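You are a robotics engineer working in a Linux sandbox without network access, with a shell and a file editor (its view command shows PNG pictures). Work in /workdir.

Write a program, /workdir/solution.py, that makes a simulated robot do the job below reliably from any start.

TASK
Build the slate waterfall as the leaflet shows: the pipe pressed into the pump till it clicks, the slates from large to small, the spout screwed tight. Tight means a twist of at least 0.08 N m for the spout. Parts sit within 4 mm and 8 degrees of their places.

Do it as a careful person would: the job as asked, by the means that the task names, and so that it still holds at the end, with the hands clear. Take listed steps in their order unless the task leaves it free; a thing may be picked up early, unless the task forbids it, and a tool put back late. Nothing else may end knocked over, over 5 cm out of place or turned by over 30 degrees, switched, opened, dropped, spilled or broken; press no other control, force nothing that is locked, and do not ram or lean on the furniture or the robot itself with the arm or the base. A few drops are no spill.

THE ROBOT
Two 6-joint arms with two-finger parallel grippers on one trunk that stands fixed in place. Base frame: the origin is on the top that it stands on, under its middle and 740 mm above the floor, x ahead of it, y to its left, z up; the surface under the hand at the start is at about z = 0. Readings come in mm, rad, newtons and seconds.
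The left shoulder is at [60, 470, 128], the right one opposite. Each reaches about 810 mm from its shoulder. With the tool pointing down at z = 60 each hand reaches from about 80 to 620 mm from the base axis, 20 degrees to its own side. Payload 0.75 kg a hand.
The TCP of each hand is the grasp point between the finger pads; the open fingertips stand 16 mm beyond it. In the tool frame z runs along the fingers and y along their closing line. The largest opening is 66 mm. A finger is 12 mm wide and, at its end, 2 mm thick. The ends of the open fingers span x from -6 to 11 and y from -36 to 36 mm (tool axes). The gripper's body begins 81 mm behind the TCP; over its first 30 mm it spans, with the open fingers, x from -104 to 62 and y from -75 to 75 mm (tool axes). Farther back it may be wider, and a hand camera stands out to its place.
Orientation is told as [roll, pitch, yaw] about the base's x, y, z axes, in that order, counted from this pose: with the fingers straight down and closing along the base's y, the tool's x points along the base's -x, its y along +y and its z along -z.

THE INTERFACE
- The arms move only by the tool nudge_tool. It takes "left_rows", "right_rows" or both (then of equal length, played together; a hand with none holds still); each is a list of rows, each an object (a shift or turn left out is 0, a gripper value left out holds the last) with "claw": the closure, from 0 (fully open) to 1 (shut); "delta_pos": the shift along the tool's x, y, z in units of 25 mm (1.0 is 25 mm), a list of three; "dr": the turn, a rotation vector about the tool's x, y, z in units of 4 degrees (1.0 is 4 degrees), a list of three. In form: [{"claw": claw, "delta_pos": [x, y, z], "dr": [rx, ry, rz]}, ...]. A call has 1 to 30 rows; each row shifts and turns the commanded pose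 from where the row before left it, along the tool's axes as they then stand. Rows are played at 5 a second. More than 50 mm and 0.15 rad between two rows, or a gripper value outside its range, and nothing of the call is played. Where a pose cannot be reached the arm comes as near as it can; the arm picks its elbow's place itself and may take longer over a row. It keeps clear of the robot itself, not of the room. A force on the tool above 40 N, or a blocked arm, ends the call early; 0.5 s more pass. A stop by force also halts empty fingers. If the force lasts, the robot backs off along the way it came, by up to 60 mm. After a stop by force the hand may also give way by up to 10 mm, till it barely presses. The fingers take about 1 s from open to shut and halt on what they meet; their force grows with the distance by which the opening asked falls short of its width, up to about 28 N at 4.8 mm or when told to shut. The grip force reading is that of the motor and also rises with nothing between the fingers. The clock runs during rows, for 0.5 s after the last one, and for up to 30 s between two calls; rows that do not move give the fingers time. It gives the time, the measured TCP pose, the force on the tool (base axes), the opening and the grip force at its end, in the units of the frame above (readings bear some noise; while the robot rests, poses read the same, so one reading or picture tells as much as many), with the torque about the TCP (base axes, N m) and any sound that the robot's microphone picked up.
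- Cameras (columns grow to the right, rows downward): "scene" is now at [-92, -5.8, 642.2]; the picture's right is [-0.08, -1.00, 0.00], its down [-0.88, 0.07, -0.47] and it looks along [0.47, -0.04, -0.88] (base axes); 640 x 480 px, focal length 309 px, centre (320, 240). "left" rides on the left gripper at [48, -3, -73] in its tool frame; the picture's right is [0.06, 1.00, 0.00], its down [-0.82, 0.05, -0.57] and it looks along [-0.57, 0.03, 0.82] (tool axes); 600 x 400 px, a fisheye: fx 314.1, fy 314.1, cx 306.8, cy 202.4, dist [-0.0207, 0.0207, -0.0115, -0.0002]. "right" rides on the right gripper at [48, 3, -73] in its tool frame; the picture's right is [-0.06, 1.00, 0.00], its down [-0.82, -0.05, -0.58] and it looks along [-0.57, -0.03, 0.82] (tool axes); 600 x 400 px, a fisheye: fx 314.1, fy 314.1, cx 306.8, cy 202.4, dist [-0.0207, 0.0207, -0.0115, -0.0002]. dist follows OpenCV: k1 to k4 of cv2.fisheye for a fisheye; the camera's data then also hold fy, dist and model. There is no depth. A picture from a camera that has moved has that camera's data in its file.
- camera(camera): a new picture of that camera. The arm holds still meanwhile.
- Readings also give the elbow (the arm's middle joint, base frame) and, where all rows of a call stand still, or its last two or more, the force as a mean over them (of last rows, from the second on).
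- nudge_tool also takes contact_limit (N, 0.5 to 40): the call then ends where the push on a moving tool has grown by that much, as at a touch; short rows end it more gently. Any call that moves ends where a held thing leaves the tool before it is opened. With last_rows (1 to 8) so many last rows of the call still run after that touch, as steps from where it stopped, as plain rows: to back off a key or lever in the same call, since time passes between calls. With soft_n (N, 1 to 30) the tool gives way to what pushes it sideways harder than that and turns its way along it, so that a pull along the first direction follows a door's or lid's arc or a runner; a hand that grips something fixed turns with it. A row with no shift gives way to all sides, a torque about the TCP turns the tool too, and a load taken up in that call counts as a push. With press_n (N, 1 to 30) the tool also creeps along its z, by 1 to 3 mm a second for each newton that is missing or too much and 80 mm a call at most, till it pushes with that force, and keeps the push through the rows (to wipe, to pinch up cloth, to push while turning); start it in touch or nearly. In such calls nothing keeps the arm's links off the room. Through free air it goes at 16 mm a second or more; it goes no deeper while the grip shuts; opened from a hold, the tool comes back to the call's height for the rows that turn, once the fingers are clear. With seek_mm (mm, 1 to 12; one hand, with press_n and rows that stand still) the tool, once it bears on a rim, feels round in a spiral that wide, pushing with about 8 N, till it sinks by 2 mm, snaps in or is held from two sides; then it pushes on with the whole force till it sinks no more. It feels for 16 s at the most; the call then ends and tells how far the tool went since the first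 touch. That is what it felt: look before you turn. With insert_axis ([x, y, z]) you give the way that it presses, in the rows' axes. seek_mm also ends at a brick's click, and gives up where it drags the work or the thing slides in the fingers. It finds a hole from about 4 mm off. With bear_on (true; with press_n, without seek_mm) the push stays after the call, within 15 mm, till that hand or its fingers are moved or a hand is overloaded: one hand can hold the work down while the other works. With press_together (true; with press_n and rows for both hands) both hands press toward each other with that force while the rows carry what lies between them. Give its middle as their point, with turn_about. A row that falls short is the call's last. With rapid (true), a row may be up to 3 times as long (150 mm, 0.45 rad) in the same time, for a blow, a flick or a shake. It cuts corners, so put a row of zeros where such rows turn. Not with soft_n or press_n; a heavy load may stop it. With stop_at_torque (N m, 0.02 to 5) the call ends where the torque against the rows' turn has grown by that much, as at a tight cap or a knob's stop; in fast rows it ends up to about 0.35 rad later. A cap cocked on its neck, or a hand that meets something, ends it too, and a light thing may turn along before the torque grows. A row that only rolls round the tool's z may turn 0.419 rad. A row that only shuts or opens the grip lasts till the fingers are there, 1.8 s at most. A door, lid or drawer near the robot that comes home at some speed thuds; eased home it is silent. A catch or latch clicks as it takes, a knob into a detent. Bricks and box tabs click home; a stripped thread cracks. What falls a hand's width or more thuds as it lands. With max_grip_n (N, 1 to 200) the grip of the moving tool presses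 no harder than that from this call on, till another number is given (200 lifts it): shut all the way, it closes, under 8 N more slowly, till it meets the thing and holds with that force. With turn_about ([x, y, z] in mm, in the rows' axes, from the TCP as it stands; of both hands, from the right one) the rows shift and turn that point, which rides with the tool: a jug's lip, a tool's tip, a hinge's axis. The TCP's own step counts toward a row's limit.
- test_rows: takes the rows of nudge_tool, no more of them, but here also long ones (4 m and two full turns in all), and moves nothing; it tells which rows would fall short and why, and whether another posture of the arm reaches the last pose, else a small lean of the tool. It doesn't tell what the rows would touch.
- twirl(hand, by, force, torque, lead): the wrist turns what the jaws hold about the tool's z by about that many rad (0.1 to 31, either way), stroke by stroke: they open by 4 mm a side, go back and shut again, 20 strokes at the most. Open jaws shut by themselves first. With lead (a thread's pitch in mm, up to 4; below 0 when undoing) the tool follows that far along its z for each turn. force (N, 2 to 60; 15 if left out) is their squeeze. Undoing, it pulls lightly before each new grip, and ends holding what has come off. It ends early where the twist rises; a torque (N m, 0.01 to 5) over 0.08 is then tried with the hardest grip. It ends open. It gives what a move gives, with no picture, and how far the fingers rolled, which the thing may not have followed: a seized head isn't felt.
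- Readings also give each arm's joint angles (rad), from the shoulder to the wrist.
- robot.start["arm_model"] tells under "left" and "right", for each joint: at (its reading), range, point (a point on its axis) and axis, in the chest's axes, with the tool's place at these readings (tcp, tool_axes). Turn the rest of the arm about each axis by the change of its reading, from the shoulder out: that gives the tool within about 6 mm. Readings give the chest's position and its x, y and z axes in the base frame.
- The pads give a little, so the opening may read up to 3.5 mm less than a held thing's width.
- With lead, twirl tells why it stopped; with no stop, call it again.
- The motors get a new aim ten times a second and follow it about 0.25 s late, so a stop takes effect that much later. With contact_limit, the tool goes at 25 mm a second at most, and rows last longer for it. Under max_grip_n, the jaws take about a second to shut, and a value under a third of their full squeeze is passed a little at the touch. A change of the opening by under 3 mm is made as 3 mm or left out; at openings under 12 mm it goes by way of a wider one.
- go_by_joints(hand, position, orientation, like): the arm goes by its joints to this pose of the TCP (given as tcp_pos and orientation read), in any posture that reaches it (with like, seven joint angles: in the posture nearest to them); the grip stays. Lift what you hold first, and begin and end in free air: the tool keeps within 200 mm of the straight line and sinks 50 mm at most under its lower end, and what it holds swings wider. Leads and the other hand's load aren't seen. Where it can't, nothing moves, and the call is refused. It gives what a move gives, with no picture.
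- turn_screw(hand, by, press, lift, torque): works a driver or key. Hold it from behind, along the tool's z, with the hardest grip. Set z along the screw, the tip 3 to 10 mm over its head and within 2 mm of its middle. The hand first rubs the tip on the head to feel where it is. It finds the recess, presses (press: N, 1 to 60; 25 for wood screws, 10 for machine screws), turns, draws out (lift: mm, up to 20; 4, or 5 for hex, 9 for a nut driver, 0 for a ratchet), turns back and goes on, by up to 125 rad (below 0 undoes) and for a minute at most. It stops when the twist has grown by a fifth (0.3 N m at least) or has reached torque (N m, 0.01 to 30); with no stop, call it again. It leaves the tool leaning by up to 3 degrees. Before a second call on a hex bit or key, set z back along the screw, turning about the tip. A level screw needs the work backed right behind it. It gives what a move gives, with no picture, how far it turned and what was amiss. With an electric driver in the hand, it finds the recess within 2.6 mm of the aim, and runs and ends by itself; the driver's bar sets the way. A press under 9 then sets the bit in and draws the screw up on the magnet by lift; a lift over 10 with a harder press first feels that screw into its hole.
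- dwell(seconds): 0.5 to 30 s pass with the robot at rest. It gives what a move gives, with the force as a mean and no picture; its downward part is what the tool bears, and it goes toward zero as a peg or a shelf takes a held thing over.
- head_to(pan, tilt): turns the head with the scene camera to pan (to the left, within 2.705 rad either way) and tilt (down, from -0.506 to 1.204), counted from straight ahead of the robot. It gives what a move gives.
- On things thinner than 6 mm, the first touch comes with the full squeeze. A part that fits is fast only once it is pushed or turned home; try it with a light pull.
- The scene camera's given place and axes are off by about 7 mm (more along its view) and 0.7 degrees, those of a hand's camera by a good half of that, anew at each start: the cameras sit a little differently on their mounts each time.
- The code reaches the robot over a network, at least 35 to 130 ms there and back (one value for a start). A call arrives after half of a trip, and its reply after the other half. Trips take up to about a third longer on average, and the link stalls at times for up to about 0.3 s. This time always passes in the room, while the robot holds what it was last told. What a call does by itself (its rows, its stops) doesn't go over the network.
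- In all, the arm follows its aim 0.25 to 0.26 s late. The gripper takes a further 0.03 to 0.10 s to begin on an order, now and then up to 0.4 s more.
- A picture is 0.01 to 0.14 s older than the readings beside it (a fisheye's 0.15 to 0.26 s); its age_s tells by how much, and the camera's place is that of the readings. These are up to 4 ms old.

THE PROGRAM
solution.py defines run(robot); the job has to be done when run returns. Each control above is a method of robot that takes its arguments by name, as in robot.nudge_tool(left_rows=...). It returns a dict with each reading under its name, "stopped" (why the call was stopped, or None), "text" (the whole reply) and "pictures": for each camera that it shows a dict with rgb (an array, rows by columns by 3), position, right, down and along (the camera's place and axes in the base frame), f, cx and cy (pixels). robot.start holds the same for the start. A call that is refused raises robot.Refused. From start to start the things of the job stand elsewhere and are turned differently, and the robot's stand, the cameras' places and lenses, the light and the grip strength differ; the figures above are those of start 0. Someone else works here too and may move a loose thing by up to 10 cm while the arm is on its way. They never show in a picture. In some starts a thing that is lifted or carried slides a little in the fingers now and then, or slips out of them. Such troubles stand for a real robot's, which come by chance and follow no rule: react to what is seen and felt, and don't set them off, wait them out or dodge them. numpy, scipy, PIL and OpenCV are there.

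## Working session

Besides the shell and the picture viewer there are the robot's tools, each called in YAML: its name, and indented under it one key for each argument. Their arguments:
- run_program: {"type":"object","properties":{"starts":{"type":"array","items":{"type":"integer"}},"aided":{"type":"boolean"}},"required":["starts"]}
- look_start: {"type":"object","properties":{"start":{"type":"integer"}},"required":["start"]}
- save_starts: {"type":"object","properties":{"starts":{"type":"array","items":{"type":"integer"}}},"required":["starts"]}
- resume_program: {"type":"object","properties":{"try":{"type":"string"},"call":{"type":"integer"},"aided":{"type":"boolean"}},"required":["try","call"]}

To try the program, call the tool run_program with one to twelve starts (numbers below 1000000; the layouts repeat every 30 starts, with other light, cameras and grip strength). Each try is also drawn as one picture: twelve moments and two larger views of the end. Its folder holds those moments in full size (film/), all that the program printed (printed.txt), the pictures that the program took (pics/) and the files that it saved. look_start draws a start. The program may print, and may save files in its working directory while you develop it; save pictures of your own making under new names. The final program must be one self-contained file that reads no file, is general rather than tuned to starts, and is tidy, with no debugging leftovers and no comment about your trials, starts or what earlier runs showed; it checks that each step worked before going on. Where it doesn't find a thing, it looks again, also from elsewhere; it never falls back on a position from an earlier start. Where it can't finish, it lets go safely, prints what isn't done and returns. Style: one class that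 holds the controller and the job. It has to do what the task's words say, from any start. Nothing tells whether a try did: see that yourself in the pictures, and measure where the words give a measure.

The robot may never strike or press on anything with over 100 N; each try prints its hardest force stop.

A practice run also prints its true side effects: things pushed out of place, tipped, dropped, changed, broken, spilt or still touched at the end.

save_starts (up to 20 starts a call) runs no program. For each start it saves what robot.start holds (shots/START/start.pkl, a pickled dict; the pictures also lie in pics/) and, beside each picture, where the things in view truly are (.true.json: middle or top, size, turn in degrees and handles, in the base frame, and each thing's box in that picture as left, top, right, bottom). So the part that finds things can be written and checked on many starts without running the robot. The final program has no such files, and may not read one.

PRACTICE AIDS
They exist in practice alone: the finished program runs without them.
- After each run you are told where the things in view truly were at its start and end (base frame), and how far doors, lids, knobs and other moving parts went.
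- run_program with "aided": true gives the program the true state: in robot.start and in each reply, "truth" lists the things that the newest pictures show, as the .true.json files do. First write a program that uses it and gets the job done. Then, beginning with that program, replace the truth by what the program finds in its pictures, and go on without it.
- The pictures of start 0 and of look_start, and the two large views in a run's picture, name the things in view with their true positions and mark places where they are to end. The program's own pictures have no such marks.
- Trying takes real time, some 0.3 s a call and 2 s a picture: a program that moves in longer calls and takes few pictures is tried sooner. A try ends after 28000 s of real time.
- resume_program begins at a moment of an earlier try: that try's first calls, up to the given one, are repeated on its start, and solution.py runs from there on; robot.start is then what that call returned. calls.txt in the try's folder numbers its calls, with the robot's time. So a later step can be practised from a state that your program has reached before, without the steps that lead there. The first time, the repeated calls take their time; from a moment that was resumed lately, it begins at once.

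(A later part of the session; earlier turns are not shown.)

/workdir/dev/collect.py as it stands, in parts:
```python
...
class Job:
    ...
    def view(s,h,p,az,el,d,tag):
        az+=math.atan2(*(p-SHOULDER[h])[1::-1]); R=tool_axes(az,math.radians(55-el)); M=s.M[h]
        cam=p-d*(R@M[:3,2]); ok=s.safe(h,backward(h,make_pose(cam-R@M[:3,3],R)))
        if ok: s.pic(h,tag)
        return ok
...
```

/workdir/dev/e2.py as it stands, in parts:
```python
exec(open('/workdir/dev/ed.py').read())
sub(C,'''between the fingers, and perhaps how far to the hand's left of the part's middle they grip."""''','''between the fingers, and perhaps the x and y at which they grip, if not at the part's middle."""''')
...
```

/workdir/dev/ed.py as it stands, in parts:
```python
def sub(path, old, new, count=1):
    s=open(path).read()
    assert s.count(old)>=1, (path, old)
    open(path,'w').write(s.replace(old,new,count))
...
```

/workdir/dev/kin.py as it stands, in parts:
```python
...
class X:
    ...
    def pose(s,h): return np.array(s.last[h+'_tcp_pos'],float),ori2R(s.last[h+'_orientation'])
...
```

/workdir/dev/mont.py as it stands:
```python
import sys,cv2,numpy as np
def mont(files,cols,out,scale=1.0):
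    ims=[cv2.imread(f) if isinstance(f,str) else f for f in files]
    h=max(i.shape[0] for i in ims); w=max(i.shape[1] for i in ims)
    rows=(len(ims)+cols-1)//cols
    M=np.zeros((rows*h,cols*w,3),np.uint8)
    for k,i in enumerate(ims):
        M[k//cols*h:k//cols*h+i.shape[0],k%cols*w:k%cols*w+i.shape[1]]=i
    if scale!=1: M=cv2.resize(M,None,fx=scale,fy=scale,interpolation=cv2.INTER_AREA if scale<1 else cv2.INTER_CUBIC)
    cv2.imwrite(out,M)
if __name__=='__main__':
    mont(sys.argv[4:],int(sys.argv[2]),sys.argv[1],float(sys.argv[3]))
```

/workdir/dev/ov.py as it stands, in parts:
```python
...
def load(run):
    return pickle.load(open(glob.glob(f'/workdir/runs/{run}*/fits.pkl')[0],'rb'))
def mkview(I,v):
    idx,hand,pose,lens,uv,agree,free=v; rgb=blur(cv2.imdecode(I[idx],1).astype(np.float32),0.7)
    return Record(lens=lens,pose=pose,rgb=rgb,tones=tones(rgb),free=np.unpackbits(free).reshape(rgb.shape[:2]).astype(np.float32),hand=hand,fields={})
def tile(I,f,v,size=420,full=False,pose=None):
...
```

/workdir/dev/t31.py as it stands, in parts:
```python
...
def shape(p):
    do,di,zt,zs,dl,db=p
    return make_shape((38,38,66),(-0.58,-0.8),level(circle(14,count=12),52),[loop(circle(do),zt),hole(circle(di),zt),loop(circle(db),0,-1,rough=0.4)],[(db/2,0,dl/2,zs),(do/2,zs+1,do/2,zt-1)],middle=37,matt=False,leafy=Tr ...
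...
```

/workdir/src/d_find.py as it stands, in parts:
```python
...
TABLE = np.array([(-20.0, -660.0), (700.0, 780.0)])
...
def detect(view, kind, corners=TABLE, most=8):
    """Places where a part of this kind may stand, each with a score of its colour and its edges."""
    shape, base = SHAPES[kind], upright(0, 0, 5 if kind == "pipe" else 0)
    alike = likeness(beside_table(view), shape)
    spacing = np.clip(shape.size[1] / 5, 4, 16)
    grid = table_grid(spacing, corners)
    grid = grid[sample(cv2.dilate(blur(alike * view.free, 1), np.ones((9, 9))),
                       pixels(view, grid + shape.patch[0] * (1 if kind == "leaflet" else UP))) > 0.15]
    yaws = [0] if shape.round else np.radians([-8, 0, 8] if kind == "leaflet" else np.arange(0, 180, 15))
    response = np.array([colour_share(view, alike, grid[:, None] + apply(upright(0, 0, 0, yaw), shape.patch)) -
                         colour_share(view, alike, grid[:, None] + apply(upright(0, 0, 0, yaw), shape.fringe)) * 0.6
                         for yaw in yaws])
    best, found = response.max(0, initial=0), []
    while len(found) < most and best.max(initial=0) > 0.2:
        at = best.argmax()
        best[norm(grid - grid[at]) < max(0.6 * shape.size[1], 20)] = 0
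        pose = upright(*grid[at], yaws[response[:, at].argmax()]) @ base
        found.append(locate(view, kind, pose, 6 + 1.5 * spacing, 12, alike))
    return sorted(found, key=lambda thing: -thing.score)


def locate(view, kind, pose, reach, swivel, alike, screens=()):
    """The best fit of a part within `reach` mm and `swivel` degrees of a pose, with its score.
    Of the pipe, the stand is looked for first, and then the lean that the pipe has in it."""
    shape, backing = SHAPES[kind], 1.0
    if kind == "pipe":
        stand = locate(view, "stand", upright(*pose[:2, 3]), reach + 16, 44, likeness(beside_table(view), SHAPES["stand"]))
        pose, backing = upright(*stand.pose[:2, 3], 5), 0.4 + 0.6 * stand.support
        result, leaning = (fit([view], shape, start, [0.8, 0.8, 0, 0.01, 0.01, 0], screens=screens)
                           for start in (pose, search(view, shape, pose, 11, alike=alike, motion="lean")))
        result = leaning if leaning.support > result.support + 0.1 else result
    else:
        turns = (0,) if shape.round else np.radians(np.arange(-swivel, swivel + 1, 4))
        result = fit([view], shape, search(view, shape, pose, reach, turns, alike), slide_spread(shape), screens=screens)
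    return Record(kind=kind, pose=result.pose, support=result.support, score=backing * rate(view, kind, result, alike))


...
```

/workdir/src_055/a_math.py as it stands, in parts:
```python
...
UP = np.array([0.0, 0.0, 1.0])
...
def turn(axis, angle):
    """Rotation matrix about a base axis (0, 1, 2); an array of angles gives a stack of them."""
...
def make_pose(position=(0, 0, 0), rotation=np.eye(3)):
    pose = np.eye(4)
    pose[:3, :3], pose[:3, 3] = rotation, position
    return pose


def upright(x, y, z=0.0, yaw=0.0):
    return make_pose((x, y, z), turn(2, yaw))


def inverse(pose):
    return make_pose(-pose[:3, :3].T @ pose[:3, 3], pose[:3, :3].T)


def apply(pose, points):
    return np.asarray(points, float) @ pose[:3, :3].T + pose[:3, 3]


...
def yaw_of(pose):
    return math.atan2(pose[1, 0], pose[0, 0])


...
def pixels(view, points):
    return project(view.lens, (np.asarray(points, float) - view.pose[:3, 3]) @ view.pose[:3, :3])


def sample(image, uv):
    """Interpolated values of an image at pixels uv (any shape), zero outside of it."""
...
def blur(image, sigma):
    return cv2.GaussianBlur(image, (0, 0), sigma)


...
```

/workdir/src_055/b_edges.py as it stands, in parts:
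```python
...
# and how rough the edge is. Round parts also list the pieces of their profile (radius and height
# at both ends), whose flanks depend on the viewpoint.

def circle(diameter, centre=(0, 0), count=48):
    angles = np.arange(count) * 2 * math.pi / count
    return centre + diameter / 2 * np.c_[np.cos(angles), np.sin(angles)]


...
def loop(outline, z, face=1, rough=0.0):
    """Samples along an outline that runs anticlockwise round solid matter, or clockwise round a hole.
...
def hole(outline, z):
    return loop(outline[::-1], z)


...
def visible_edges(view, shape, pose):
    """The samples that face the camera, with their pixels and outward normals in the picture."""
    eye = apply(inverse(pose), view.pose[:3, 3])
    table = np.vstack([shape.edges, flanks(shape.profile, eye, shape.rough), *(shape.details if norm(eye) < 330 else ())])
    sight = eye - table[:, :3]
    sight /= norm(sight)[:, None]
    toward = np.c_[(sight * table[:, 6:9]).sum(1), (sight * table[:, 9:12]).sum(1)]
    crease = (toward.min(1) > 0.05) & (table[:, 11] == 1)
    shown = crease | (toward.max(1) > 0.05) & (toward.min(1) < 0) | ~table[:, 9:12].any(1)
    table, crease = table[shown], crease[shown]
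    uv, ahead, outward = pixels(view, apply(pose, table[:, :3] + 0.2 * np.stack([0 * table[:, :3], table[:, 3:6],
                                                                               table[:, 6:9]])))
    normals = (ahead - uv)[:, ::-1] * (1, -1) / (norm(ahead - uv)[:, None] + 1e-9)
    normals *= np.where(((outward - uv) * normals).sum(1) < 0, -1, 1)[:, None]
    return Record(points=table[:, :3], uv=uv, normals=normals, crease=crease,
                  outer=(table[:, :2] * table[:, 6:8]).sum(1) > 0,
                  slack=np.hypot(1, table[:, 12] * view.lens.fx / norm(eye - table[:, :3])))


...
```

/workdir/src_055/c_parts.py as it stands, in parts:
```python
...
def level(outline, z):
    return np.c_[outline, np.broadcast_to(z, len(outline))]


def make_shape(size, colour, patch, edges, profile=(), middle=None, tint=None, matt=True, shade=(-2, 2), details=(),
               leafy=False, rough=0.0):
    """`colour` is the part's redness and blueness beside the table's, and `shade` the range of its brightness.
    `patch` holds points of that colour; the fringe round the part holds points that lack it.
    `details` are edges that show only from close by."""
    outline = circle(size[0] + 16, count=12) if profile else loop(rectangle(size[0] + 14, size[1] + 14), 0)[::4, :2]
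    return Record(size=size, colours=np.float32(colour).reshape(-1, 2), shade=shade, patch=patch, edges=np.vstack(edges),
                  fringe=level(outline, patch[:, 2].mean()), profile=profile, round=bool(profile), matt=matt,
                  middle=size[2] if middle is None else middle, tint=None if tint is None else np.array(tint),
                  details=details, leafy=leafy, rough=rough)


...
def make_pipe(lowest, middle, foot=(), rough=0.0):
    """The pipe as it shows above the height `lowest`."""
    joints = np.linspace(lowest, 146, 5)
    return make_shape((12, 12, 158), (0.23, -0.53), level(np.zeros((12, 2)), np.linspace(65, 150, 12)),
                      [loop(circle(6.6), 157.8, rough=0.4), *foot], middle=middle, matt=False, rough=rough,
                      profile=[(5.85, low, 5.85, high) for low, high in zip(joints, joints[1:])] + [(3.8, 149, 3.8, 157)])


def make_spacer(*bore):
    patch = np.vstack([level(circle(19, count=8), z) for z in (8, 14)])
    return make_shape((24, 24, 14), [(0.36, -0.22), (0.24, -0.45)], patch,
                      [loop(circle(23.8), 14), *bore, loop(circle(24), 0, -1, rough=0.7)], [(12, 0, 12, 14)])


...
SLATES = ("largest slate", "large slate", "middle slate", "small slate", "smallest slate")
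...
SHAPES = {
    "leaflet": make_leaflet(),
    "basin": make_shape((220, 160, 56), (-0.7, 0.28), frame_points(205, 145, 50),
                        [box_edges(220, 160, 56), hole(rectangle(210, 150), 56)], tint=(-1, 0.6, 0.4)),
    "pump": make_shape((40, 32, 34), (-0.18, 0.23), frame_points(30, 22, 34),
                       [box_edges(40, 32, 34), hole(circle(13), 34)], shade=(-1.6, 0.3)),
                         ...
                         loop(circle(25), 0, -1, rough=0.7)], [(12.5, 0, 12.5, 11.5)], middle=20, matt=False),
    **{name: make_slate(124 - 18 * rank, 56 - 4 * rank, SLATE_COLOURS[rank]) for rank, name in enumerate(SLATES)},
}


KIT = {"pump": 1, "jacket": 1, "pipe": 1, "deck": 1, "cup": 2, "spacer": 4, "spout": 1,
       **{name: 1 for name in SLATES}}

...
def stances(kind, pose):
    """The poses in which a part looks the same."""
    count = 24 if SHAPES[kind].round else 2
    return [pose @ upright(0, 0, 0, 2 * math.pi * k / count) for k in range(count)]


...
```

```bash
cd /workdir; cat dev/hook.py; cat st lg mkexp; cat dev/exp13.py; cat dev/ov.py; cat dev/ed.py
```

```text
# ======== development hook (not part of the solution)
import pickle, traceback, time, functools
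np.set_printoptions(precision=1, suppress=True, linewidth=200)
LOG = Record(steps=[], fits=[], views=[], job=None, t=0, truth={}, depth=0, pics=0, calls=0, images={})
def pp(P): return "(%.1f %.1f %.1f y%.1f t%.1f)" % (*P[:3, 3], math.degrees(yaw_of(P)), math.degrees(tilt_of(P)))
LINES = []
def say(*a): LINES.append(" ".join(map(str, ("%4.0f" % LOG.t, *a))))
class Spy:
    def __init__(s, r): s.r = r; s.start = r.start; s.Refused = r.Refused
    def __getattr__(s, n):
        def f(**k):
            LOG.calls += 1
            try: r = getattr(s.r, n)(**k)
            except s.r.Refused as e: say("REFUSED", n, e); raise
            LOG.t = r.get("time_s", LOG.t)
            if n == "camera": LOG.pics += 1; LOG.last = r["pictures"][k["camera"]]; LOG.truth = r.get("truth", [])
            extra = [l for l in r["text"].splitlines() if l and not l.startswith(("time_s", "left_", "right_", "chest", "head pan", "Picture", "picture", "left joints", "right joints", "stopped in"))]
            if n == "test_rows": LOG.tests = getattr(LOG, "tests", 0) + 1; LOG.calls -= 0
            elif r.get("stopped") or "press_n" in k or any(w in r["text"] for w in ("heard", "short")): say("REPLY", n, r.get("stopped"), extra)
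            return r
        return f
_mv = make_view
def make_view(p):
    v = _mv(p); v.index = LOG.pics; LOG.images[v.index] = cv2.imencode('.jpg', np.asarray(p['rgb']), [1, 97, cv2.IMWRITE_JPEG_SAMPLING_FACTOR, cv2.IMWRITE_JPEG_SAMPLING_FACTOR_444])[1]; return v
_fit = fit
NAMES = {id(s): k for k, s in SHAPES.items()}
def fit(views, shape, pose, *a, **k):
    r = _fit(views, shape, pose, *a, **k)
    import sys
    who = sys._getframe(1).f_code.co_name
    if who in ("<genexpr>", "best_fit", "locate"):
        fr = sys._getframe(1)
        while fr.f_code.co_name in ("<genexpr>", "best_fit", "locate", "<listcomp>"): fr = fr.f_back
        who = fr.f_code.co_name
    if who not in ("detect", "stand_support") and (who != "sight_basin" or r.support > 0.75):
        LOG.fits.append(dict(who=who, kind=NAMES.get(id(shape), "?"), t=LOG.t, pose=r.pose, start=pose, support=r.support, seen=r.seen, tools={h: LOG.job.tool(h) for h in HANDS}, args=(a, k),
                             views=[(v.index, v.hand, v.pose.copy(), v.lens, m.uv.astype(np.float32), m.agree.astype(np.float16), np.packbits(v.free > 0.5)) for v, m in zip(views, r.matches)]))
        r.n = len(LOG.fits) - 1
        if who in ("check_guide",) or who in VERBOSE:
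            d = inverse(pose) @ r.pose
            say("fit#%d" % (len(LOG.fits) - 1), who, NAMES.get(id(shape)), "sup %.2f seen %.2f n%d" % (r.support, r.seen, len(r.matches[-1].agree)), "moved", d[:3, 3], np.degrees(to_rotvec(d[:3, :3])),
                *(["rel", pp(inverse(LOG.job.basin.pose) @ r.pose)] if who == "measure" else []))
    return r
VERBOSE = ()
def trace(name, before=None, after=None):
    f = getattr(Builder, name)
    def g(self, *a, **k):
        LOG.job = self
        if before: say(name, before(self, *a, **k))
        LOG.depth += 1
        try: r = f(self, *a, **k)
        except RuntimeError as e:
            if not getattr(e, "told", 0): e.told = 1; say("TROUBLE in", name, e)
            raise
        finally: LOG.depth -= 1
        if after: say(name, "->", after(self, r, *a, **k))
        return r
    setattr(Builder, name, g)
def tr(thing):
    T = [t for t in LOG.truth if norm(thing.pose[:2, 3] - t["centre"][:2]) < 20]
    return "".join(" true %s %s y%.0f" % (t["name"], t["centre"], t["yaw"]) for t in T[:1])
def flush_later(s, r, *a): return flush(s, None)
def plan_text(s, p, *a, **k): return p and "%s lean %d w %d cost %.1f from %s to %s" % (p.hand, p.grip.lean, p.grip.width, p.cost, pp(p.start), p.end is not None and pp(p.end))
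trace("survey", None, lambda s, r: "leaflets " + str([l.pose[:2, 3] for l in s.leaflets]) + " " + " ".join("%s(%.0f,%.0f)%.2f" % (t.kind.split()[0], *t.pose[:2, 3], t.score) for t in s.loose))
trace("confirm", None, lambda s, r, h, t: "%s %s %s %s %.2f #%d" % (r, h, t.kind, pp(t.pose), t.score, len(LOG.fits) - 1) + tr(t))
trace("inspect", None, lambda s, r, h: h + " basin " + pp(s.basin.pose) + tr(s.basin))
def checkpoint(s, name):
    d = {k: v for k, v in s.__dict__.items() if k not in ("robot", "overviews")}
    class P(pickle.Pickler):
        def persistent_id(_, o):
            if isinstance(o, Record) and hasattr(o, "tones"): return "view"
            if isinstance(o, Record) and hasattr(o, "entry"): return "step%d" % [id(x) for x in STEPS].index(id(o))
    with open("ck_%s_%d.pkl" % (name, LOG.calls), "wb") as f: P(f).dump(d)
def restore(robot, blob):
    import io, base64, zlib
    class U(pickle.Unpickler):
        def persistent_load(_, p): return None if p == "view" else STEPS[int(p[4:])]
    s = Builder.__new__(Builder); s.__dict__.update(U(io.BytesIO(zlib.decompress(base64.b64decode(blob)))).load()); s.robot = robot; s.overviews = []; LOG.job = s
    return s
_comp = Builder.complete
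def complete(s, st):
    if LOG.t > TMAX: raise SystemError("too long")
    if not s.setbacks: checkpoint(s, "%02d" % [id(x) for x in STEPS].index(id(st)))
    say("install ======== " + st.kind); return _comp(s, st)
Builder.complete = complete
TMAX = 4500
_tight = Builder.tighten
def tighten(s, t):
    checkpoint(s, "tight"); return _tight(s, t)
Builder.tighten = tighten
_rec = Builder.recover
def recover(s):
    LOG.rec = getattr(LOG, "rec", 0) + (LOG.depth > 0 or bool(s.setbacks))
    if LOG.rec > MAXREC: raise SystemError("too many recoveries")
    return _rec(s)
MAXREC = 8
Builder.recover = recover
trace("plan_direct", None, None) ; trace("plan_relay", None, plan_text)
trace("pick", lambda s, t, p, *a: t.kind + " " + plan_text(s, p), lambda s, r, t, p, *a: "width %.1f" % s.arms[p.hand].opening)
trace("measure", None, lambda s, r, v, t: "%s seen %s #%d sup %.2f rel %s" % (t.kind, t.seen, LOG.best.n, LOG.best.support, pp(inverse(s.basin.pose) @ t.pose)))
trace("drag", lambda s, t, p: t.kind + " " + plan_text(s, p), flush_later); trace("complete"); trace("begin"); trace("plan_regrip", None, plan_text); trace("review", None, lambda s, r: r and "FAULT " + r); trace("tighten", None, lambda s, r, t: s.tight)
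trace("press_home", None, lambda s, r, h: s.clicked); trace("put_down", lambda s, h, p: pp(p)); trace("place", lambda s, h, st: h); trace("recover", lambda s: ""); trace("fetch")
_steer = Builder.steer
STEPLOG = []
def steer(s, h, pose, point=(0, 0, 0), *aa, **k):
    a = s.arms[h]; rec = dict(t=LOG.t, hand=h, aim0=a.aim.copy(), q0=a.q.copy(), wanted=s.joints_for(h, pose), held=a.held and a.held.kind, trim=a.trim.copy())
    r = _steer(s, h, pose, point, *aa, **k); rec.update(aim=a.aim.copy(), q=a.q.copy(), miss=r, force=a.force); LOG.steps.append(rec); STEPLOG.append("%.0f:%.1f,%.1f,%.1f|%.0f" % (apply(pose, point)[2], *r, s.arms[h].force[2])); return r
Builder.steer = steer
def flush(s, r, *a, **k):
    t = " ".join(STEPLOG if len(STEPLOG) < 14 else STEPLOG[2:9] + [".."] + STEPLOG[-5:]); STEPLOG.clear(); return ("CONTACT " if r else "") + t
trace("lower", None, flush); trace("ease_in", None, lambda s, r, h, *a: str(r) + pp(s.held_pose(h)))
trace("stroke", None, lambda s, r, *a: STEPLOG.clear() or " ".join("%.0f" % (100 * x) for x in r))
def _enter_text(s, r, *a):
    t = "%s after %d steps: " % (r, len(STEPLOG)) + " ".join(STEPLOG[-14:]); STEPLOG.clear(); return t
trace("enter", None, _enter_text)
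trace("insert", None, lambda s, r, h, st, g: "%s rel %s" % (r, pp(inverse(g) @ s.held_pose(h))))
def _hold_text(s, r, h, *a, **k):
    d = inverse(LOG.before) @ s.arms[h].held.pose
    return ("ASKEW " if s.arms[h].held.askew else "") + "#%d sup %.2f moved %s %s at %s w%.1f" % (len(LOG.fits) - 1, s.arms[h].held.support or 0, d[:3, 3], np.degrees(to_rotvec(d[:3, :3])), pp(s.held_pose(h)), s.arms[h].opening)
_ch = Builder.check_hold
def check_hold(s, h, *a, **k):
    LOG.before = s.arms[h].held.pose; return _ch(s, h, *a, **k)
Builder.check_hold = check_hold
trace("check_hold", None, _hold_text)
_bf = Builder.best_fit
def best_fit(s, *a):
    LOG.prev = getattr(LOG, "best", None); LOG.best = _bf(s, *a); return LOG.best
Builder.best_fit = best_fit
_sc = Builder.sight_closely
def sight_closely(s, v, t):
    p = t.pose
    try: _sc(s, v, t)
    finally:
        d = inverse(p) @ t.pose
        say("closely", t.kind, "joint #%d %.2f alone #%d %.2f" % (LOG.prev.n, LOG.prev.matches[-1].agree.mean(), LOG.best.n, LOG.best.support), "ALONE" if t.pose is LOG.best.pose else "", "moved", d[:3, 3], np.degrees(to_rotvec(d[:3, :3])))
Builder.sight_closely = sight_closely
_sf = Builder.sight_foot
def sight_foot(s, h, e):
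    p = s.arms[h].held.pose; _sf(s, h, e); d = inverse(p) @ s.arms[h].held.pose
    say("foot", flush(s, None), "excess %.1f #%d %.2f" % (e, LOG.best.n, LOG.best.support), "moved", d[:3, 3], np.degrees(to_rotvec(d[:3, :3])))
Builder.sight_foot = sight_foot
_so = Builder.set_opening
def set_opening(s, h, w, **k):
    if STEPLOG: say("steps", flush(s, None))
    return _so(s, h, w, **k)
Builder.set_opening = set_opening
_adjust = adjust
def adjust(S, c):
    r = _adjust(S, c); LOG.rms = r; return r
_cal = Builder.calibrate
def calibrate(s, h):
    had = bool(s.arms[h].sightings); _cal(s, h)
    if not had: say("calibrated", h, np.round(LOG.rms, 2).tolist(), np.degrees(s.arms[h].calibration[:6]), s.arms[h].calibration[6:9])
Builder.calibrate = calibrate
_run = run
def run(robot):
    t0 = time.process_time()
    try: _run(Spy(robot))
    except Exception as e: print(repr(e) if isinstance(e, (RuntimeError, SystemError)) else traceback.format_exc()[-700:])
    pickle.dump((LOG.fits, LOG.images), open("fits.pkl", "wb")); pickle.dump(LOG.steps, open("steps.pkl", "wb")); open("log.txt", "w").write("\n".join(LINES) + "\n"); print("rec", getattr(LOG, "rec", 0), "tests", getattr(LOG, "tests", 0), "END t=%.0f cpu=%.0f pics=%d" % (LOG.t, time.process_time() - t0, LOG.pics))
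#!/bin/bash
# st run...: short story of each run
for r in "$@"; do echo "## $(ls -d /workdir/runs/$r* | xargs basename) $(tail -2 /workdir/runs/$r*/printed.txt | tr '\n' ' ' | cut -c1-200)"
grep -E "TROUBLE|REPLY|REFUSED|SKIPPED|confirm -> False|insert -> False|ease_in|enter -> False|put_down|FAULT" /workdir/runs/$r*/log.txt | sed 's/; the commanded pose is now the measured one//; s/nudge_tool//' | cut -c1-${W:-170}
grep "install ==" /workdir/runs/$r*/log.txt | awk '{printf "%s:%s ", $4, $1}'; echo; done
#!/bin/bash
# lg run [pattern]
grep -E "${2:-.}" /workdir/runs/$1*/log.txt | cut -c1-${W:-330}
#!/bin/bash
# mkexp checkpoint.pkl exp.py
cd /workdir; cat src/[a-z]_*.py dev/hook.py > solution.py
python3 -c "import sys,zlib,base64; print('BLOB=%r' % base64.b64encode(zlib.compress(open('$1','rb').read())).decode())" >> solution.py
cat dev/$2 >> solution.py; python3 -c "import solution"; echo $1
def _run(robot):
    s = restore(robot, BLOB)
    s.survey()
    def lay(kind, rad, spot):
        t = s.find(kind); hand = s.nearer_hand(np.array([*spot, 0.]))
        if t.views[0].hand != hand: s.confirm(hand, t)
        hold = Record(**{**HOLDS[kind].__dict__, "leans": (46,)})
        plan = s.cheapest(hold, lambda h, g: s.best_pick(h, t, g) if h == hand else (math.inf, None))
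        s.pick(t, plan)
        best = None
        for sp in [spot] + [tuple(x[0].pose[:2, 3]) for x in s.free_spots(Record(kind="largest slate" if kind == "pipe" else "small slate"))]:
            for yaw in np.radians(np.arange(0, 360, 15)):
                P = upright(*sp, rad + (8 if kind == "pipe" else 3), yaw) @ make_pose(rotation=turn(1, math.pi / 2)) @ upright(0, 0, -SHAPES[kind].size[2] / 2)
                c = s.access(hand, kind, P, plan.grip, 100, s.obstacles())
                room = gaps(balls_of(kind, P)[:, :3], 0, s.obstacles()).min()
                if room > 25 and (best is None or c < best[0]): best = (c, P)
            if best and best[0] < 5: break
        P = best[1]; print(kind, best[0], P[:3, 3])
        s.travel(hand, s.joints_for(hand, shifted(P, 100 * UP) @ inverse(s.arms[hand].held.pose)))
        s.slide(hand, P @ inverse(s.arms[hand].held.pose))
        s.set_opening(hand, plan.grip.width + 20); s.arms[hand].held = None
        s.call("dwell", seconds=2); s.rise(hand, 100)
        mid = apply(P, SHAPES[kind].size[2] / 2 * UP) * (1, 1, 0) + 10 * UP
        for f in (lambda: s.look_down(hand, mid, 200), lambda: s.look_aslant(hand, mid, 200, 1), lambda: s.look_aslant(hand, mid, 200, -1)):
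            v = f(); fit([v], SHAPES[kind], P, [1, 1, 1, 0, 0, 0])
            print(len(LOG.fits) - 1, end=" ")
        print([t for t in LOG.truth if kind in t["name"] and norm(t["centre"][:2] - mid[:2]) < 90])
    for a in (("cup", 19, (150, -30)), ("spacer", 12, (240, -250)), ("spout", 12.5, (330, -180)), ("pipe", 6, (150, 380))):
        s.persist(lay, *a)
    for h in HANDS: s.park(h)
    checkpoint(s, "laid")
from lib import *
def load(run):
    return pickle.load(open(glob.glob(f'/workdir/runs/{run}*/fits.pkl')[0],'rb'))
def mkview(I,v):
    idx,hand,pose,lens,uv,agree,free=v; rgb=blur(cv2.imdecode(I[idx],1).astype(np.float32),0.7)
    return Record(lens=lens,pose=pose,rgb=rgb,tones=tones(rgb),free=np.unpackbits(free).reshape(rgb.shape[:2]).astype(np.float32),hand=hand,fields={})
def tile(I,f,v,size=420,full=False,pose=None):
    V=mkview(I,v); sh=SHAPES[f['kind']]; pose=f['pose'] if pose is None else pose; e=visible_edges(V,sh,pose).uv
    e=e[(e[:,0]>0)&(e[:,0]<600)&(e[:,1]>0)&(e[:,1]<400)]
    c,r=((300,200),300) if full or not len(e) else ((e.max(0)+e.min(0))/2,max(np.ptp(e,axis=0).max()/2+15,40))
    sc=size/2/r; im=cv2.resize(np.uint8(255*np.clip(V.rgb[:,:,::-1]/255,0,1)**.75*(0.7+0.3*V.free[...,None])),None,fx=sc,fy=sc,interpolation=cv2.INTER_CUBIC)
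    P=lambda p:(int(((p[0]+.5)*sc-.5)*16),int(((p[1]+.5)*sc-.5)*16))
    for p in e: cv2.circle(im,P(p),14,(0,0,255),-1,cv2.LINE_AA,4)
    for p,a in zip(v[4],v[5]):
        if a>.3: cv2.circle(im,P(p),12,(0,255,0),-1,cv2.LINE_AA,4)
    im=cv2.copyMakeBorder(im,size,size,size,size,cv2.BORDER_CONSTANT); im=cv2.getRectSubPix(im,(size,size),(float(c[0]*sc+size),float(c[1]*sc+size)))
    im=np.ascontiguousarray(im[::-1,::-1]) if V.lens.dist is not None else im
    cv2.putText(im,f"{f['n']} {f['who']} {f['kind']} {f['support']:.2f}",(4,14),0,.45,(0,255,255)); return im
if __name__=='__main__':
    ims=[]
    for a in sys.argv[1:]:
        if '_' in a: F,I=load(a); continue
        n=int(a.rstrip('f')); f=F[n]; f['n']=n
        ims+=[tile(I,f,v,full=a.endswith('f')) for v in f['views']]
    mont(ims,min(len(ims),4 if len(ims)>6 else 3),'/workdir/view/a.png')
def sub(path, old, new, count=1):
    s=open(path).read()
    assert s.count(old)>=1, (path, old)
    open(path,'w').write(s.replace(old,new,count))
def between(path, a, b, new):
    s=open(path).read(); i=s.index(a); j=s.index(b,i) if b else len(s)
    open(path,'w').write(s[:i]+new+s[j:])
A,B,C,D,E,F,G=['/workdir/src/'+n+'.py' for n in 'a_math b_edges c_parts d_find e_adjust f_space g_job'.split()]
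H='/workdir/dev/hook.py'
```

```bash
cd /workdir/dev; cat lib.py raw.py; python3 raw.py 058_start199 12 13 25 26 40 41 42 71 72 73; tail -3 ../runs/058_start199/calls.txt; ls ../runs/058_start199; cat ../runs/058_start199/printed.txt | cut -c1-600
```

```text
import glob,pickle,sys
sys.path.insert(0,'/workdir/dev')
from mont import mont
for _f in sorted(glob.glob('/workdir/src/[a-z]_*.py')): exec(compile(open(_f).read(),_f,'exec'))
np.set_printoptions(precision=2,suppress=True,linewidth=170)
def truth_of(L):
    T={}
    for l in L:
        for t in l.get('truth',[]): T[(t['name'],tuple(t['centre']))]=t
    return list(T.values())
def tpose(t): return upright(t['centre'][0],t['centre'][1],t['foot_top_z'][0],math.radians(t['yaw']))
def draw(view,items,scale=1,crop=None):
    im=cv2.resize(np.uint8(np.clip(view.rgb[:,:,::-1]*(0.6+0.4*view.free[...,None]),0,255)),None,fx=scale,fy=scale,interpolation=cv2.INTER_CUBIC)
    for shape,pose,col in items:
        for u,v in visible_edges(view,shape,pose)[1]:
            if abs(u)<2000 and abs(v)<2000: cv2.circle(im,(int(((u+.5)*scale-.5)*16),int(((v+.5)*scale-.5)*16)),10,col,-1,cv2.LINE_AA,4)
    if crop is not None:
        c,r=crop; im=cv2.getRectSubPix(im,(int(2*r*scale),int(2*r*scale)),(float(c[0]*scale),float(c[1]*scale)))
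    return np.ascontiguousarray(im[::-1,::-1]) if view.lens.dist is not None else im
def read_pose(r,h):
    return make_pose(r[h+'_tcp_pos'],Rotation.from_euler('xyz',r[h+'_orientation']).as_matrix()@TOOL_DOWN)
def handview(l,mounts={}):
    h=list(l['pictures'])[0]; v=make_view(l['pictures'][h]); r=l['read']; P=read_pose(r,h)
    v.hand=h; v.mount=inverse(P)@v.pose; v.nominal=v.pose.copy()
    qj=np.delete(np.array(r[h+'_joint angles']),2)*JOINT_SIGN[h]
    c=[backward(h,P,f) for f in(False,True)]; v.q=min(c,key=lambda q:norm(q-qj)) if c[0] is not None else qj; v.qj=qj; v.width=r[h+'_grip_width']
    return v
def setcal(v,cal): v.pose=make_pose(*true_tool(v.hand,v.q,cal))@true_mount(v.mount,cal); return v
KIND={'waterfall basin':'basin','cordless pump':'pump','filter jacket':'jacket','basin deck':'deck','riser pipe':'pipe','plant cup':'cup'}
def kind(n): return KIND.get(n,n)
def draw(view,items,scale=1,crop=None,gamma=1):
    im=cv2.resize(np.uint8(255*np.clip(view.rgb[:,:,::-1].astype(np.float32)/255,0,1)**gamma*(0.6+0.4*view.free[...,None])),None,fx=scale,fy=scale,interpolation=cv2.INTER_CUBIC)
    for shape,pose,col in items:
        for u,v in visible_edges(view,shape,pose).uv:
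            if abs(u)<2000 and abs(v)<2000: cv2.circle(im,(int(((u+.5)*scale-.5)*16),int(((v+.5)*scale-.5)*16)),10,col,-1,cv2.LINE_AA,4)
    if crop is not None:
        c,r=crop; im=cv2.getRectSubPix(im,(int(2*r*scale),int(2*r*scale)),(float(c[0]*scale),float(c[1]*scale)))
    return np.ascontiguousarray(im[::-1,::-1]) if view.lens.dist is not None else im
from ov import *
# raw.py RUN n...: whole pictures of these fits
F,I=load(sys.argv[1]); ims=[]
for a in sys.argv[2:]:
    f=F[int(a)]; v=f['views'][-1]; im=cv2.imdecode(I[v[0]],1)[:,:,::-1]
    im=np.ascontiguousarray(im[::-1,::-1]); cv2.putText(im,'%s t%d'%(a,f['t']),(4,14),0,.5,(0,255,255)); ims.append(im)
mont(ims,min(3,len(ims)),'/workdir/view/a.png')
373 581.3 s camera
374 587.9 s nudge_tool
375 590.4 s nudge_tool
calls.txt
ck_laid_177.pkl
film
film.png
fits.pkl
log.txt
pics
printed.txt
solution.py
steps.pkl
cup 0.9026517443100619 [ 76.7 173.3  22. ]
12 13 14 [{'name': 'plant cup', 'centre': [100.0, 147.0, 19.0], 'size': [38.0, 38.0, 66.0], 'yaw': 45.0, 'tilt': 90, 'foot_top_z': [-8.0, 46.0]}]
spacer 0.2290503330028153 [ 235.1 -254.9   15. ]
25 26 27 [{'name': 'spacer', 'centre': [239.0, -255.0, 12.0], 'size': [24.0, 24.0, 14.0], 'yaw': -45.0, 'tilt': 90, 'foot_top_z': [-2.0, 26.0]}]
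spout 0.4875301951984867 [ 317.4 -187.2   15.5]
40 41 42 []
pipe 0.3644815836405523 [100. 254.  14.]
71 72 73 []
rec 0 tests 13 END t=590 cpu=10 pics=28
```

View /workdir/view/a.png

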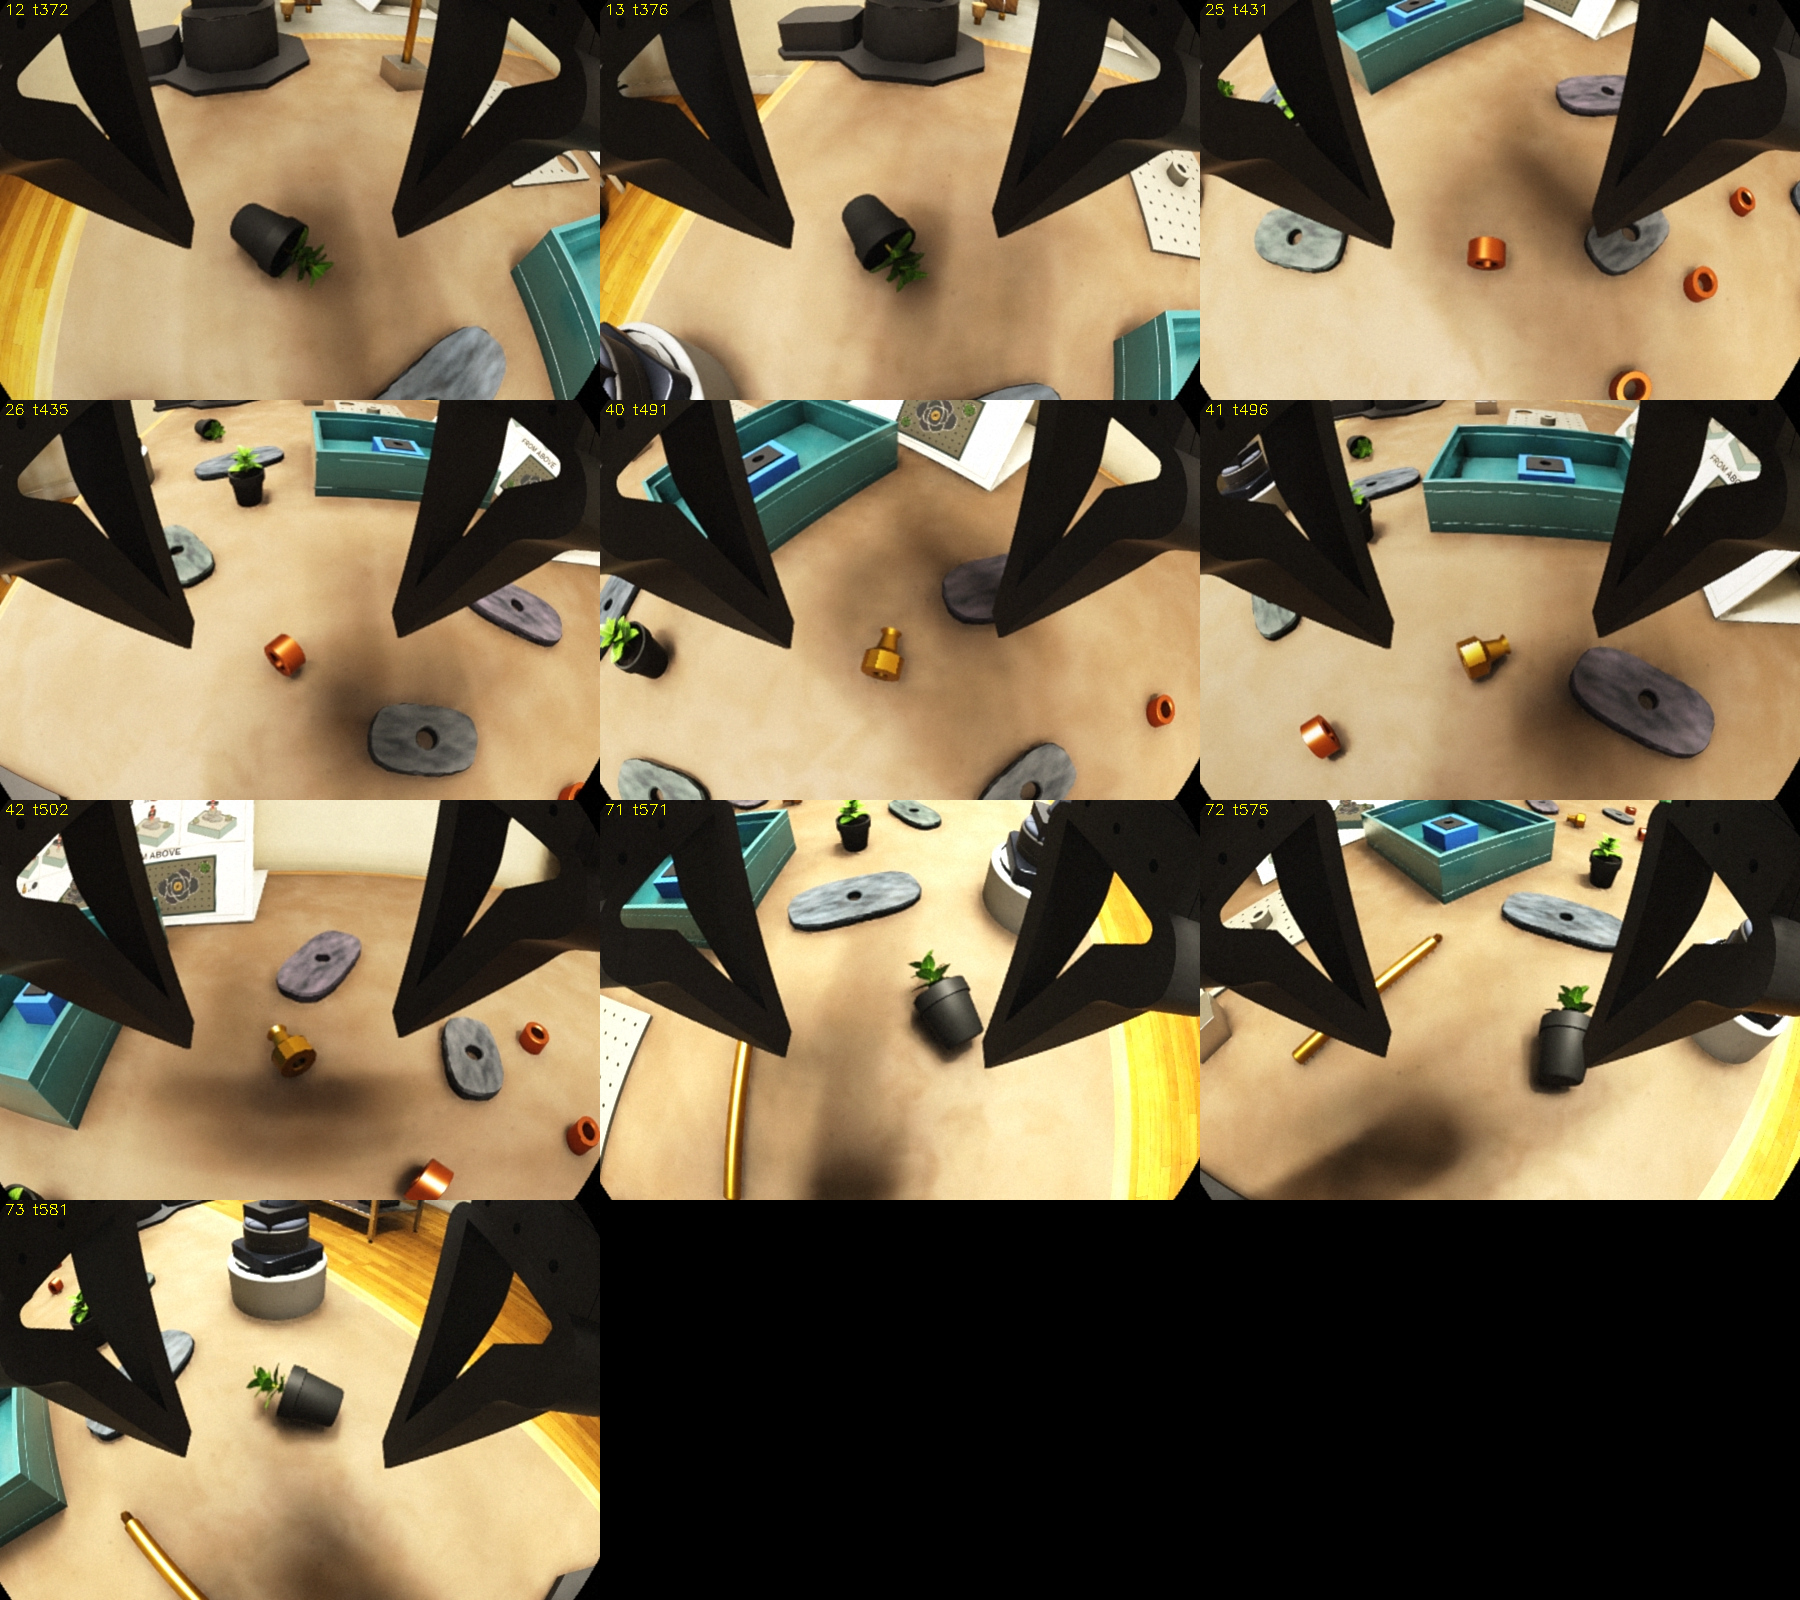

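```bash
cd /workdir; python3 --version; cp -r src src_058; cat > /tmp/e1.py <<'EOF'
exec(open('/workdir/dev/ed.py').read())
# ---- edges
sub(B,'''# at both ends), whose flanks depend on the viewpoint.
''','''# at both ends), whose flanks depend on the viewpoint. Both are given for the part as it stands upright;
# `lay` is the pose of that upright frame in the shape's own.
''')
sub(B,'''    eye = apply(inverse(pose), view.pose[:3, 3])
    table = np.vstack([shape.edges''','''    pose = pose @ shape.lay
    eye = apply(inverse(pose), view.pose[:3, 3])
    table = np.vstack([shape.edges''')
sub(B,'''(table[:, 11] == 1)''','''(table[:, 11] != 0)''')
sub(B,'''    return Record(points=table[:, :3], uv=uv, normals=normals, crease=crease,''','''    return Record(points=apply(shape.lay, table[:, :3]), uv=uv, normals=normals, crease=crease,''')
# ---- parts
sub(C,'''    `details` are edges that show only from close by."""''','''    `details` are edges that show only from close by. The symmetry is the number of yaws at which it looks the same."""''')
sub(C,'''                  details=details, leafy=leafy, rough=rough)
''','''                  details=details, leafy=leafy, rough=rough, symmetry=24 if profile else 2, lay=np.eye(4))


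def make_fallen(shape, radius, symmetry=1):
    """A round part as it lies on its side, with x toward its top."""
    lay = make_pose((-shape.size[2] / 2, 0, radius), turn(1, math.pi / 2))
    fallen = make_shape(shape.size[::-1], shape.colours, apply(lay, shape.patch), [shape.edges], middle=radius,
                        matt=False, leafy=shape.leafy, rough=shape.rough)
    fallen.lay, fallen.profile, fallen.symmetry = lay, shape.profile, symmetry
    return fallen
''')
sub(C,'''level(np.zeros((12, 2)), np.linspace(65, 150, 12)),''','''level(np.zeros((12, 2)), np.linspace(2 * lowest + 5, 150, 12)),''')
sub(C,'''for rank, name in enumerate(SLATES)},
}

''','''for rank, name in enumerate(SLATES)},
}
SHAPES.update({"fallen pipe": make_fallen(SHAPES["held pipe"], 6), "fallen cup": make_fallen(SHAPES["cup"], 19),
               "fallen spacer": make_fallen(make_spacer(hole(circle(14.4), 14), loop(circle(14.4)[::-1], 0, -1)), 12, 2),
               "fallen spout": make_fallen(SHAPES["spout"], 12)})
''')
sub(C,'''    count = 24 if SHAPES[kind].round else 2
    return [pose @ upright(0, 0, 0, 2 * math.pi * k / count) for k in range(count)]
''','''    return [pose @ upright(0, 0, 0, yaw) for yaw in np.linspace(0, 2 * math.pi, SHAPES[kind].symmetry, endpoint=False)]
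''')
# ---- detect
sub(D,'''    grid = grid[sample(cv2.dilate(blur(alike * view.free, 1), np.ones((9, 9))),
                       pixels(view, grid + shape.patch[0] * (1 if kind == "leaflet" else UP))) > 0.15]
    yaws = [0] if shape.round else np.radians([-8, 0, 8] if kind == "leaflet" else np.arange(0, 180, 15))
''','''    yaws = np.radians([-8, 0, 8] if kind == "leaflet" else np.arange(0, 360 / shape.symmetry, 15))
    grid = grid[sample(cv2.dilate(blur(alike * view.free, 1), np.ones((9, 9))),
                       pixels(view, grid[:, None] + turn(2, yaws) @ shape.patch[0])).max(1) > 0.15]
''')
sub(D,'''        turns = (0,) if shape.round else np.radians(np.arange(-swivel, swivel + 1, 4))
''','''        swivel = min(swivel, 176 / shape.symmetry)
        turns = (0,) if shape.round else np.radians(np.arange(-swivel, swivel + 1, 4))
''')
EOF
python3 /tmp/e1.py; cd dev; cat > t50.py <<'EOF'
from ov import *
import time
ims=[]
for run,ns,k in (('058_start199',(12,13,14,71,72,73),'cup'),('058_start199',(25,26,27,41),'spacer'),('058_start199',(40,41,42),'spout'),('058_start199',(71,72,73),'pipe'),('057_start199',(12,13,14),'cup'),('057_start199',(25,26,27),'spacer'),('056_start198',(356,),'cup')):
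    F,I=load(run)
    for n in ns:
        v=F[n]['views'][-1]; V=mkview(I,v); c=V.pose[:3,3]-V.pose[:3,2]*V.pose[2,3]/V.pose[2,2]
        cor=np.clip([c[:2]-200,c[:2]+200],*TABLE); t=time.time()
        a=detect(V,'fallen '+k,cor); t=time.time()-t; b=detect(V,k,cor)
        f=lambda L:' '.join('(%.0f %.0f y%.0f %.2f/%.2f)'%(*x.pose[:2,3],math.degrees(yaw_of(x.pose)),x.score,x.support) for x in L[:3])
        print(run,n,k,'%.1fs'%t,'FALLEN',f(a),'UP',f(b))
        if a:
            ims.append(tile(I,dict(kind='fallen '+k,pose=a[0].pose,n=n,who='',support=a[0].score),v[:4]+([],[])+v[6:],300))
mont(ims,6,'/workdir/view/a.png')
EOF
python3 t50.py
```

```text
Python 3.13.15
058_start199 12 cup 0.2s FALLEN (104 148 y-28 0.33/0.28) (109 131 y82 0.15/0.14) (77 134 y31 0.13/0.19) UP (103 138 y0 0.22/0.29)
058_start199 13 cup 0.2s FALLEN (100 151 y-45 0.79/0.66) (80 135 y33 0.18/0.23) (102 116 y62 0.16/0.15) UP (105 141 y0 0.22/0.27)
058_start199 14 cup 0.1s FALLEN (101 152 y-45 0.91/0.80) (130 151 y-127 0.17/0.14) (106 122 y55 0.13/0.11) UP (93 141 y0 0.21/0.28)
058_start199 71 cup 0.2s FALLEN (81 133 y-58 0.65/0.54) (207 -87 y-53 0.60/0.50) (216 -86 y-101 0.35/0.29) UP (196 -62 y0 0.91/0.86) (196 -62 y0 0.91/0.86) (81 142 y0 0.34/0.34)
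058_start199 72 cup 0.1s FALLEN (79 137 y-56 0.42/0.41) (111 132 y-147 0.27/0.23) (118 101 y165 0.14/0.11) UP (197 -61 y0 0.91/0.91) (197 -61 y0 0.89/0.89) (75 143 y0 0.45/0.48)
058_start199 73 cup 0.2s FALLEN (86 136 y-90 0.45/0.42) (70 115 y-28 0.26/0.22) (69 110 y30 0.23/0.22) UP (99 155 y0 0.25/0.29)
058_start199 25 spacer 0.2s FALLEN (432 -375 y-13 0.55/0.58) (432 -375 y162 0.51/0.55) (332 -369 y66 0.42/0.42) UP (334 -375 y0 0.88/0.88) (243 -377 y0 0.84/0.89) (436 -376 y0 0.79/0.87)
058_start199 26 spacer 0.1s FALLEN (242 -250 y136 0.42/0.42) (274 -305 y34 0.11/0.13) (293 -264 y44 0.02/0.03) UP (241 -247 y0 0.31/0.31) (280 -293 y0 0.08/0.10) (294 -265 y0 0.02/0.03)
058_start199 27 spacer 0.1s FALLEN (240 -251 y46 0.75/0.75) (240 -374 y123 0.57/0.57) (237 -377 y41 0.48/0.48) UP (243 -378 y0 0.89/0.89) (244 -248 y0 0.41/0.41) (436 -377 y0 0.00/0.00)
058_start199 41 spacer 0.2s FALLEN (239 -251 y46 0.64/0.64) (331 -188 y142 0.48/0.48) (339 -184 y176 0.37/0.37) UP (328 -183 y0 0.41/0.41) (239 -254 y0 0.23/0.26) (364 -227 y0 0.05/0.06)
058_start199 40 spout 0.1s FALLEN (334 -188 y-25 0.38/0.38) (334 -174 y112 0.36/0.36) (329 -180 y145 0.33/0.33) UP (324 -184 y0 0.48/0.48)
058_start199 41 spout 0.1s FALLEN (325 -180 y133 0.57/0.57) (345 -168 y1 0.18/0.18) UP (323 -186 y0 0.31/0.37)
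058_start199 42 spout 0.1s FALLEN (332 -180 y30 0.82/0.82) (240 -248 y75 0.29/0.33) (341 -178 y-82 0.20/0.20) UP (331 -186 y0 0.35/0.35)
058_start199 71 pipe 0.4s FALLEN (190 261 y-77 0.73/0.89) (199 221 y103 0.69/0.84) (209 179 y-77 0.65/0.89) UP (156 264 y0 0.00/0.01)
058_start199 72 pipe 0.4s FALLEN (202 220 y-76 0.65/0.83) (200 220 y103 0.61/0.64) (195 242 y-77 0.36/0.38) UP (230 -36 y-0 0.10/0.29) (255 -72 y-0 0.09/0.33)
058_start199 73 pipe 0.4s FALLEN (202 220 y-77 0.44/0.93) (196 229 y103 0.38/0.46) (204 214 y103 0.37/0.56) UP (-0 41 y0 0.15/0.68) (-31 -86 y0 0.11/0.36) (-36 72 y0 0.09/0.29)
057_start199 12 cup 0.1s FALLEN (100 152 y-28 0.38/0.33) (120 143 y179 0.13/0.19) (101 128 y35 0.13/0.10) UP (100 141 y0 0.16/0.21)
057_start199 13 cup 0.2s FALLEN (104 149 y-28 0.34/0.31) (104 149 y-27 0.34/0.31) (118 153 y-105 0.23/0.19) UP (106 141 y0 0.24/0.28)
057_start199 14 cup 0.2s FALLEN (101 152 y-29 0.53/0.46) (106 146 y-65 0.44/0.37) (132 149 y-135 0.20/0.16) UP (101 135 y0 0.18/0.19)
057_start199 25 spacer 0.2s FALLEN (330 -373 y145 0.56/0.56) (432 -375 y162 0.49/0.56) (432 -375 y-15 0.49/0.59) UP (334 -375 y0 0.89/0.89) (243 -377 y0 0.85/0.90) (436 -376 y0 0.70/0.87)
057_start199 26 spacer 0.2s FALLEN (237 -254 y44 0.68/0.68) (232 -258 y-179 0.21/0.21) (255 -259 y-2 0.15/0.22) UP (238 -251 y0 0.39/0.39) (238 -251 y0 0.36/0.36) (279 -295 y0 0.10/0.12)
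057_start199 27 spacer 0.1s FALLEN (238 -254 y45 0.73/0.73) (240 -374 y122 0.56/0.56) (234 -253 y-15 0.34/0.35) UP (243 -378 y0 0.88/0.88) (242 -251 y0 0.37/0.37) (238 -254 y0 0.30/0.33)
056_start198 356 cup 0.2s FALLEN (18 -356 y75 0.22/0.24) (15 -362 y32 0.21/0.20) (32 -330 y-138 0.17/0.14) UP (69 -364 y0 0.34/0.39)
```

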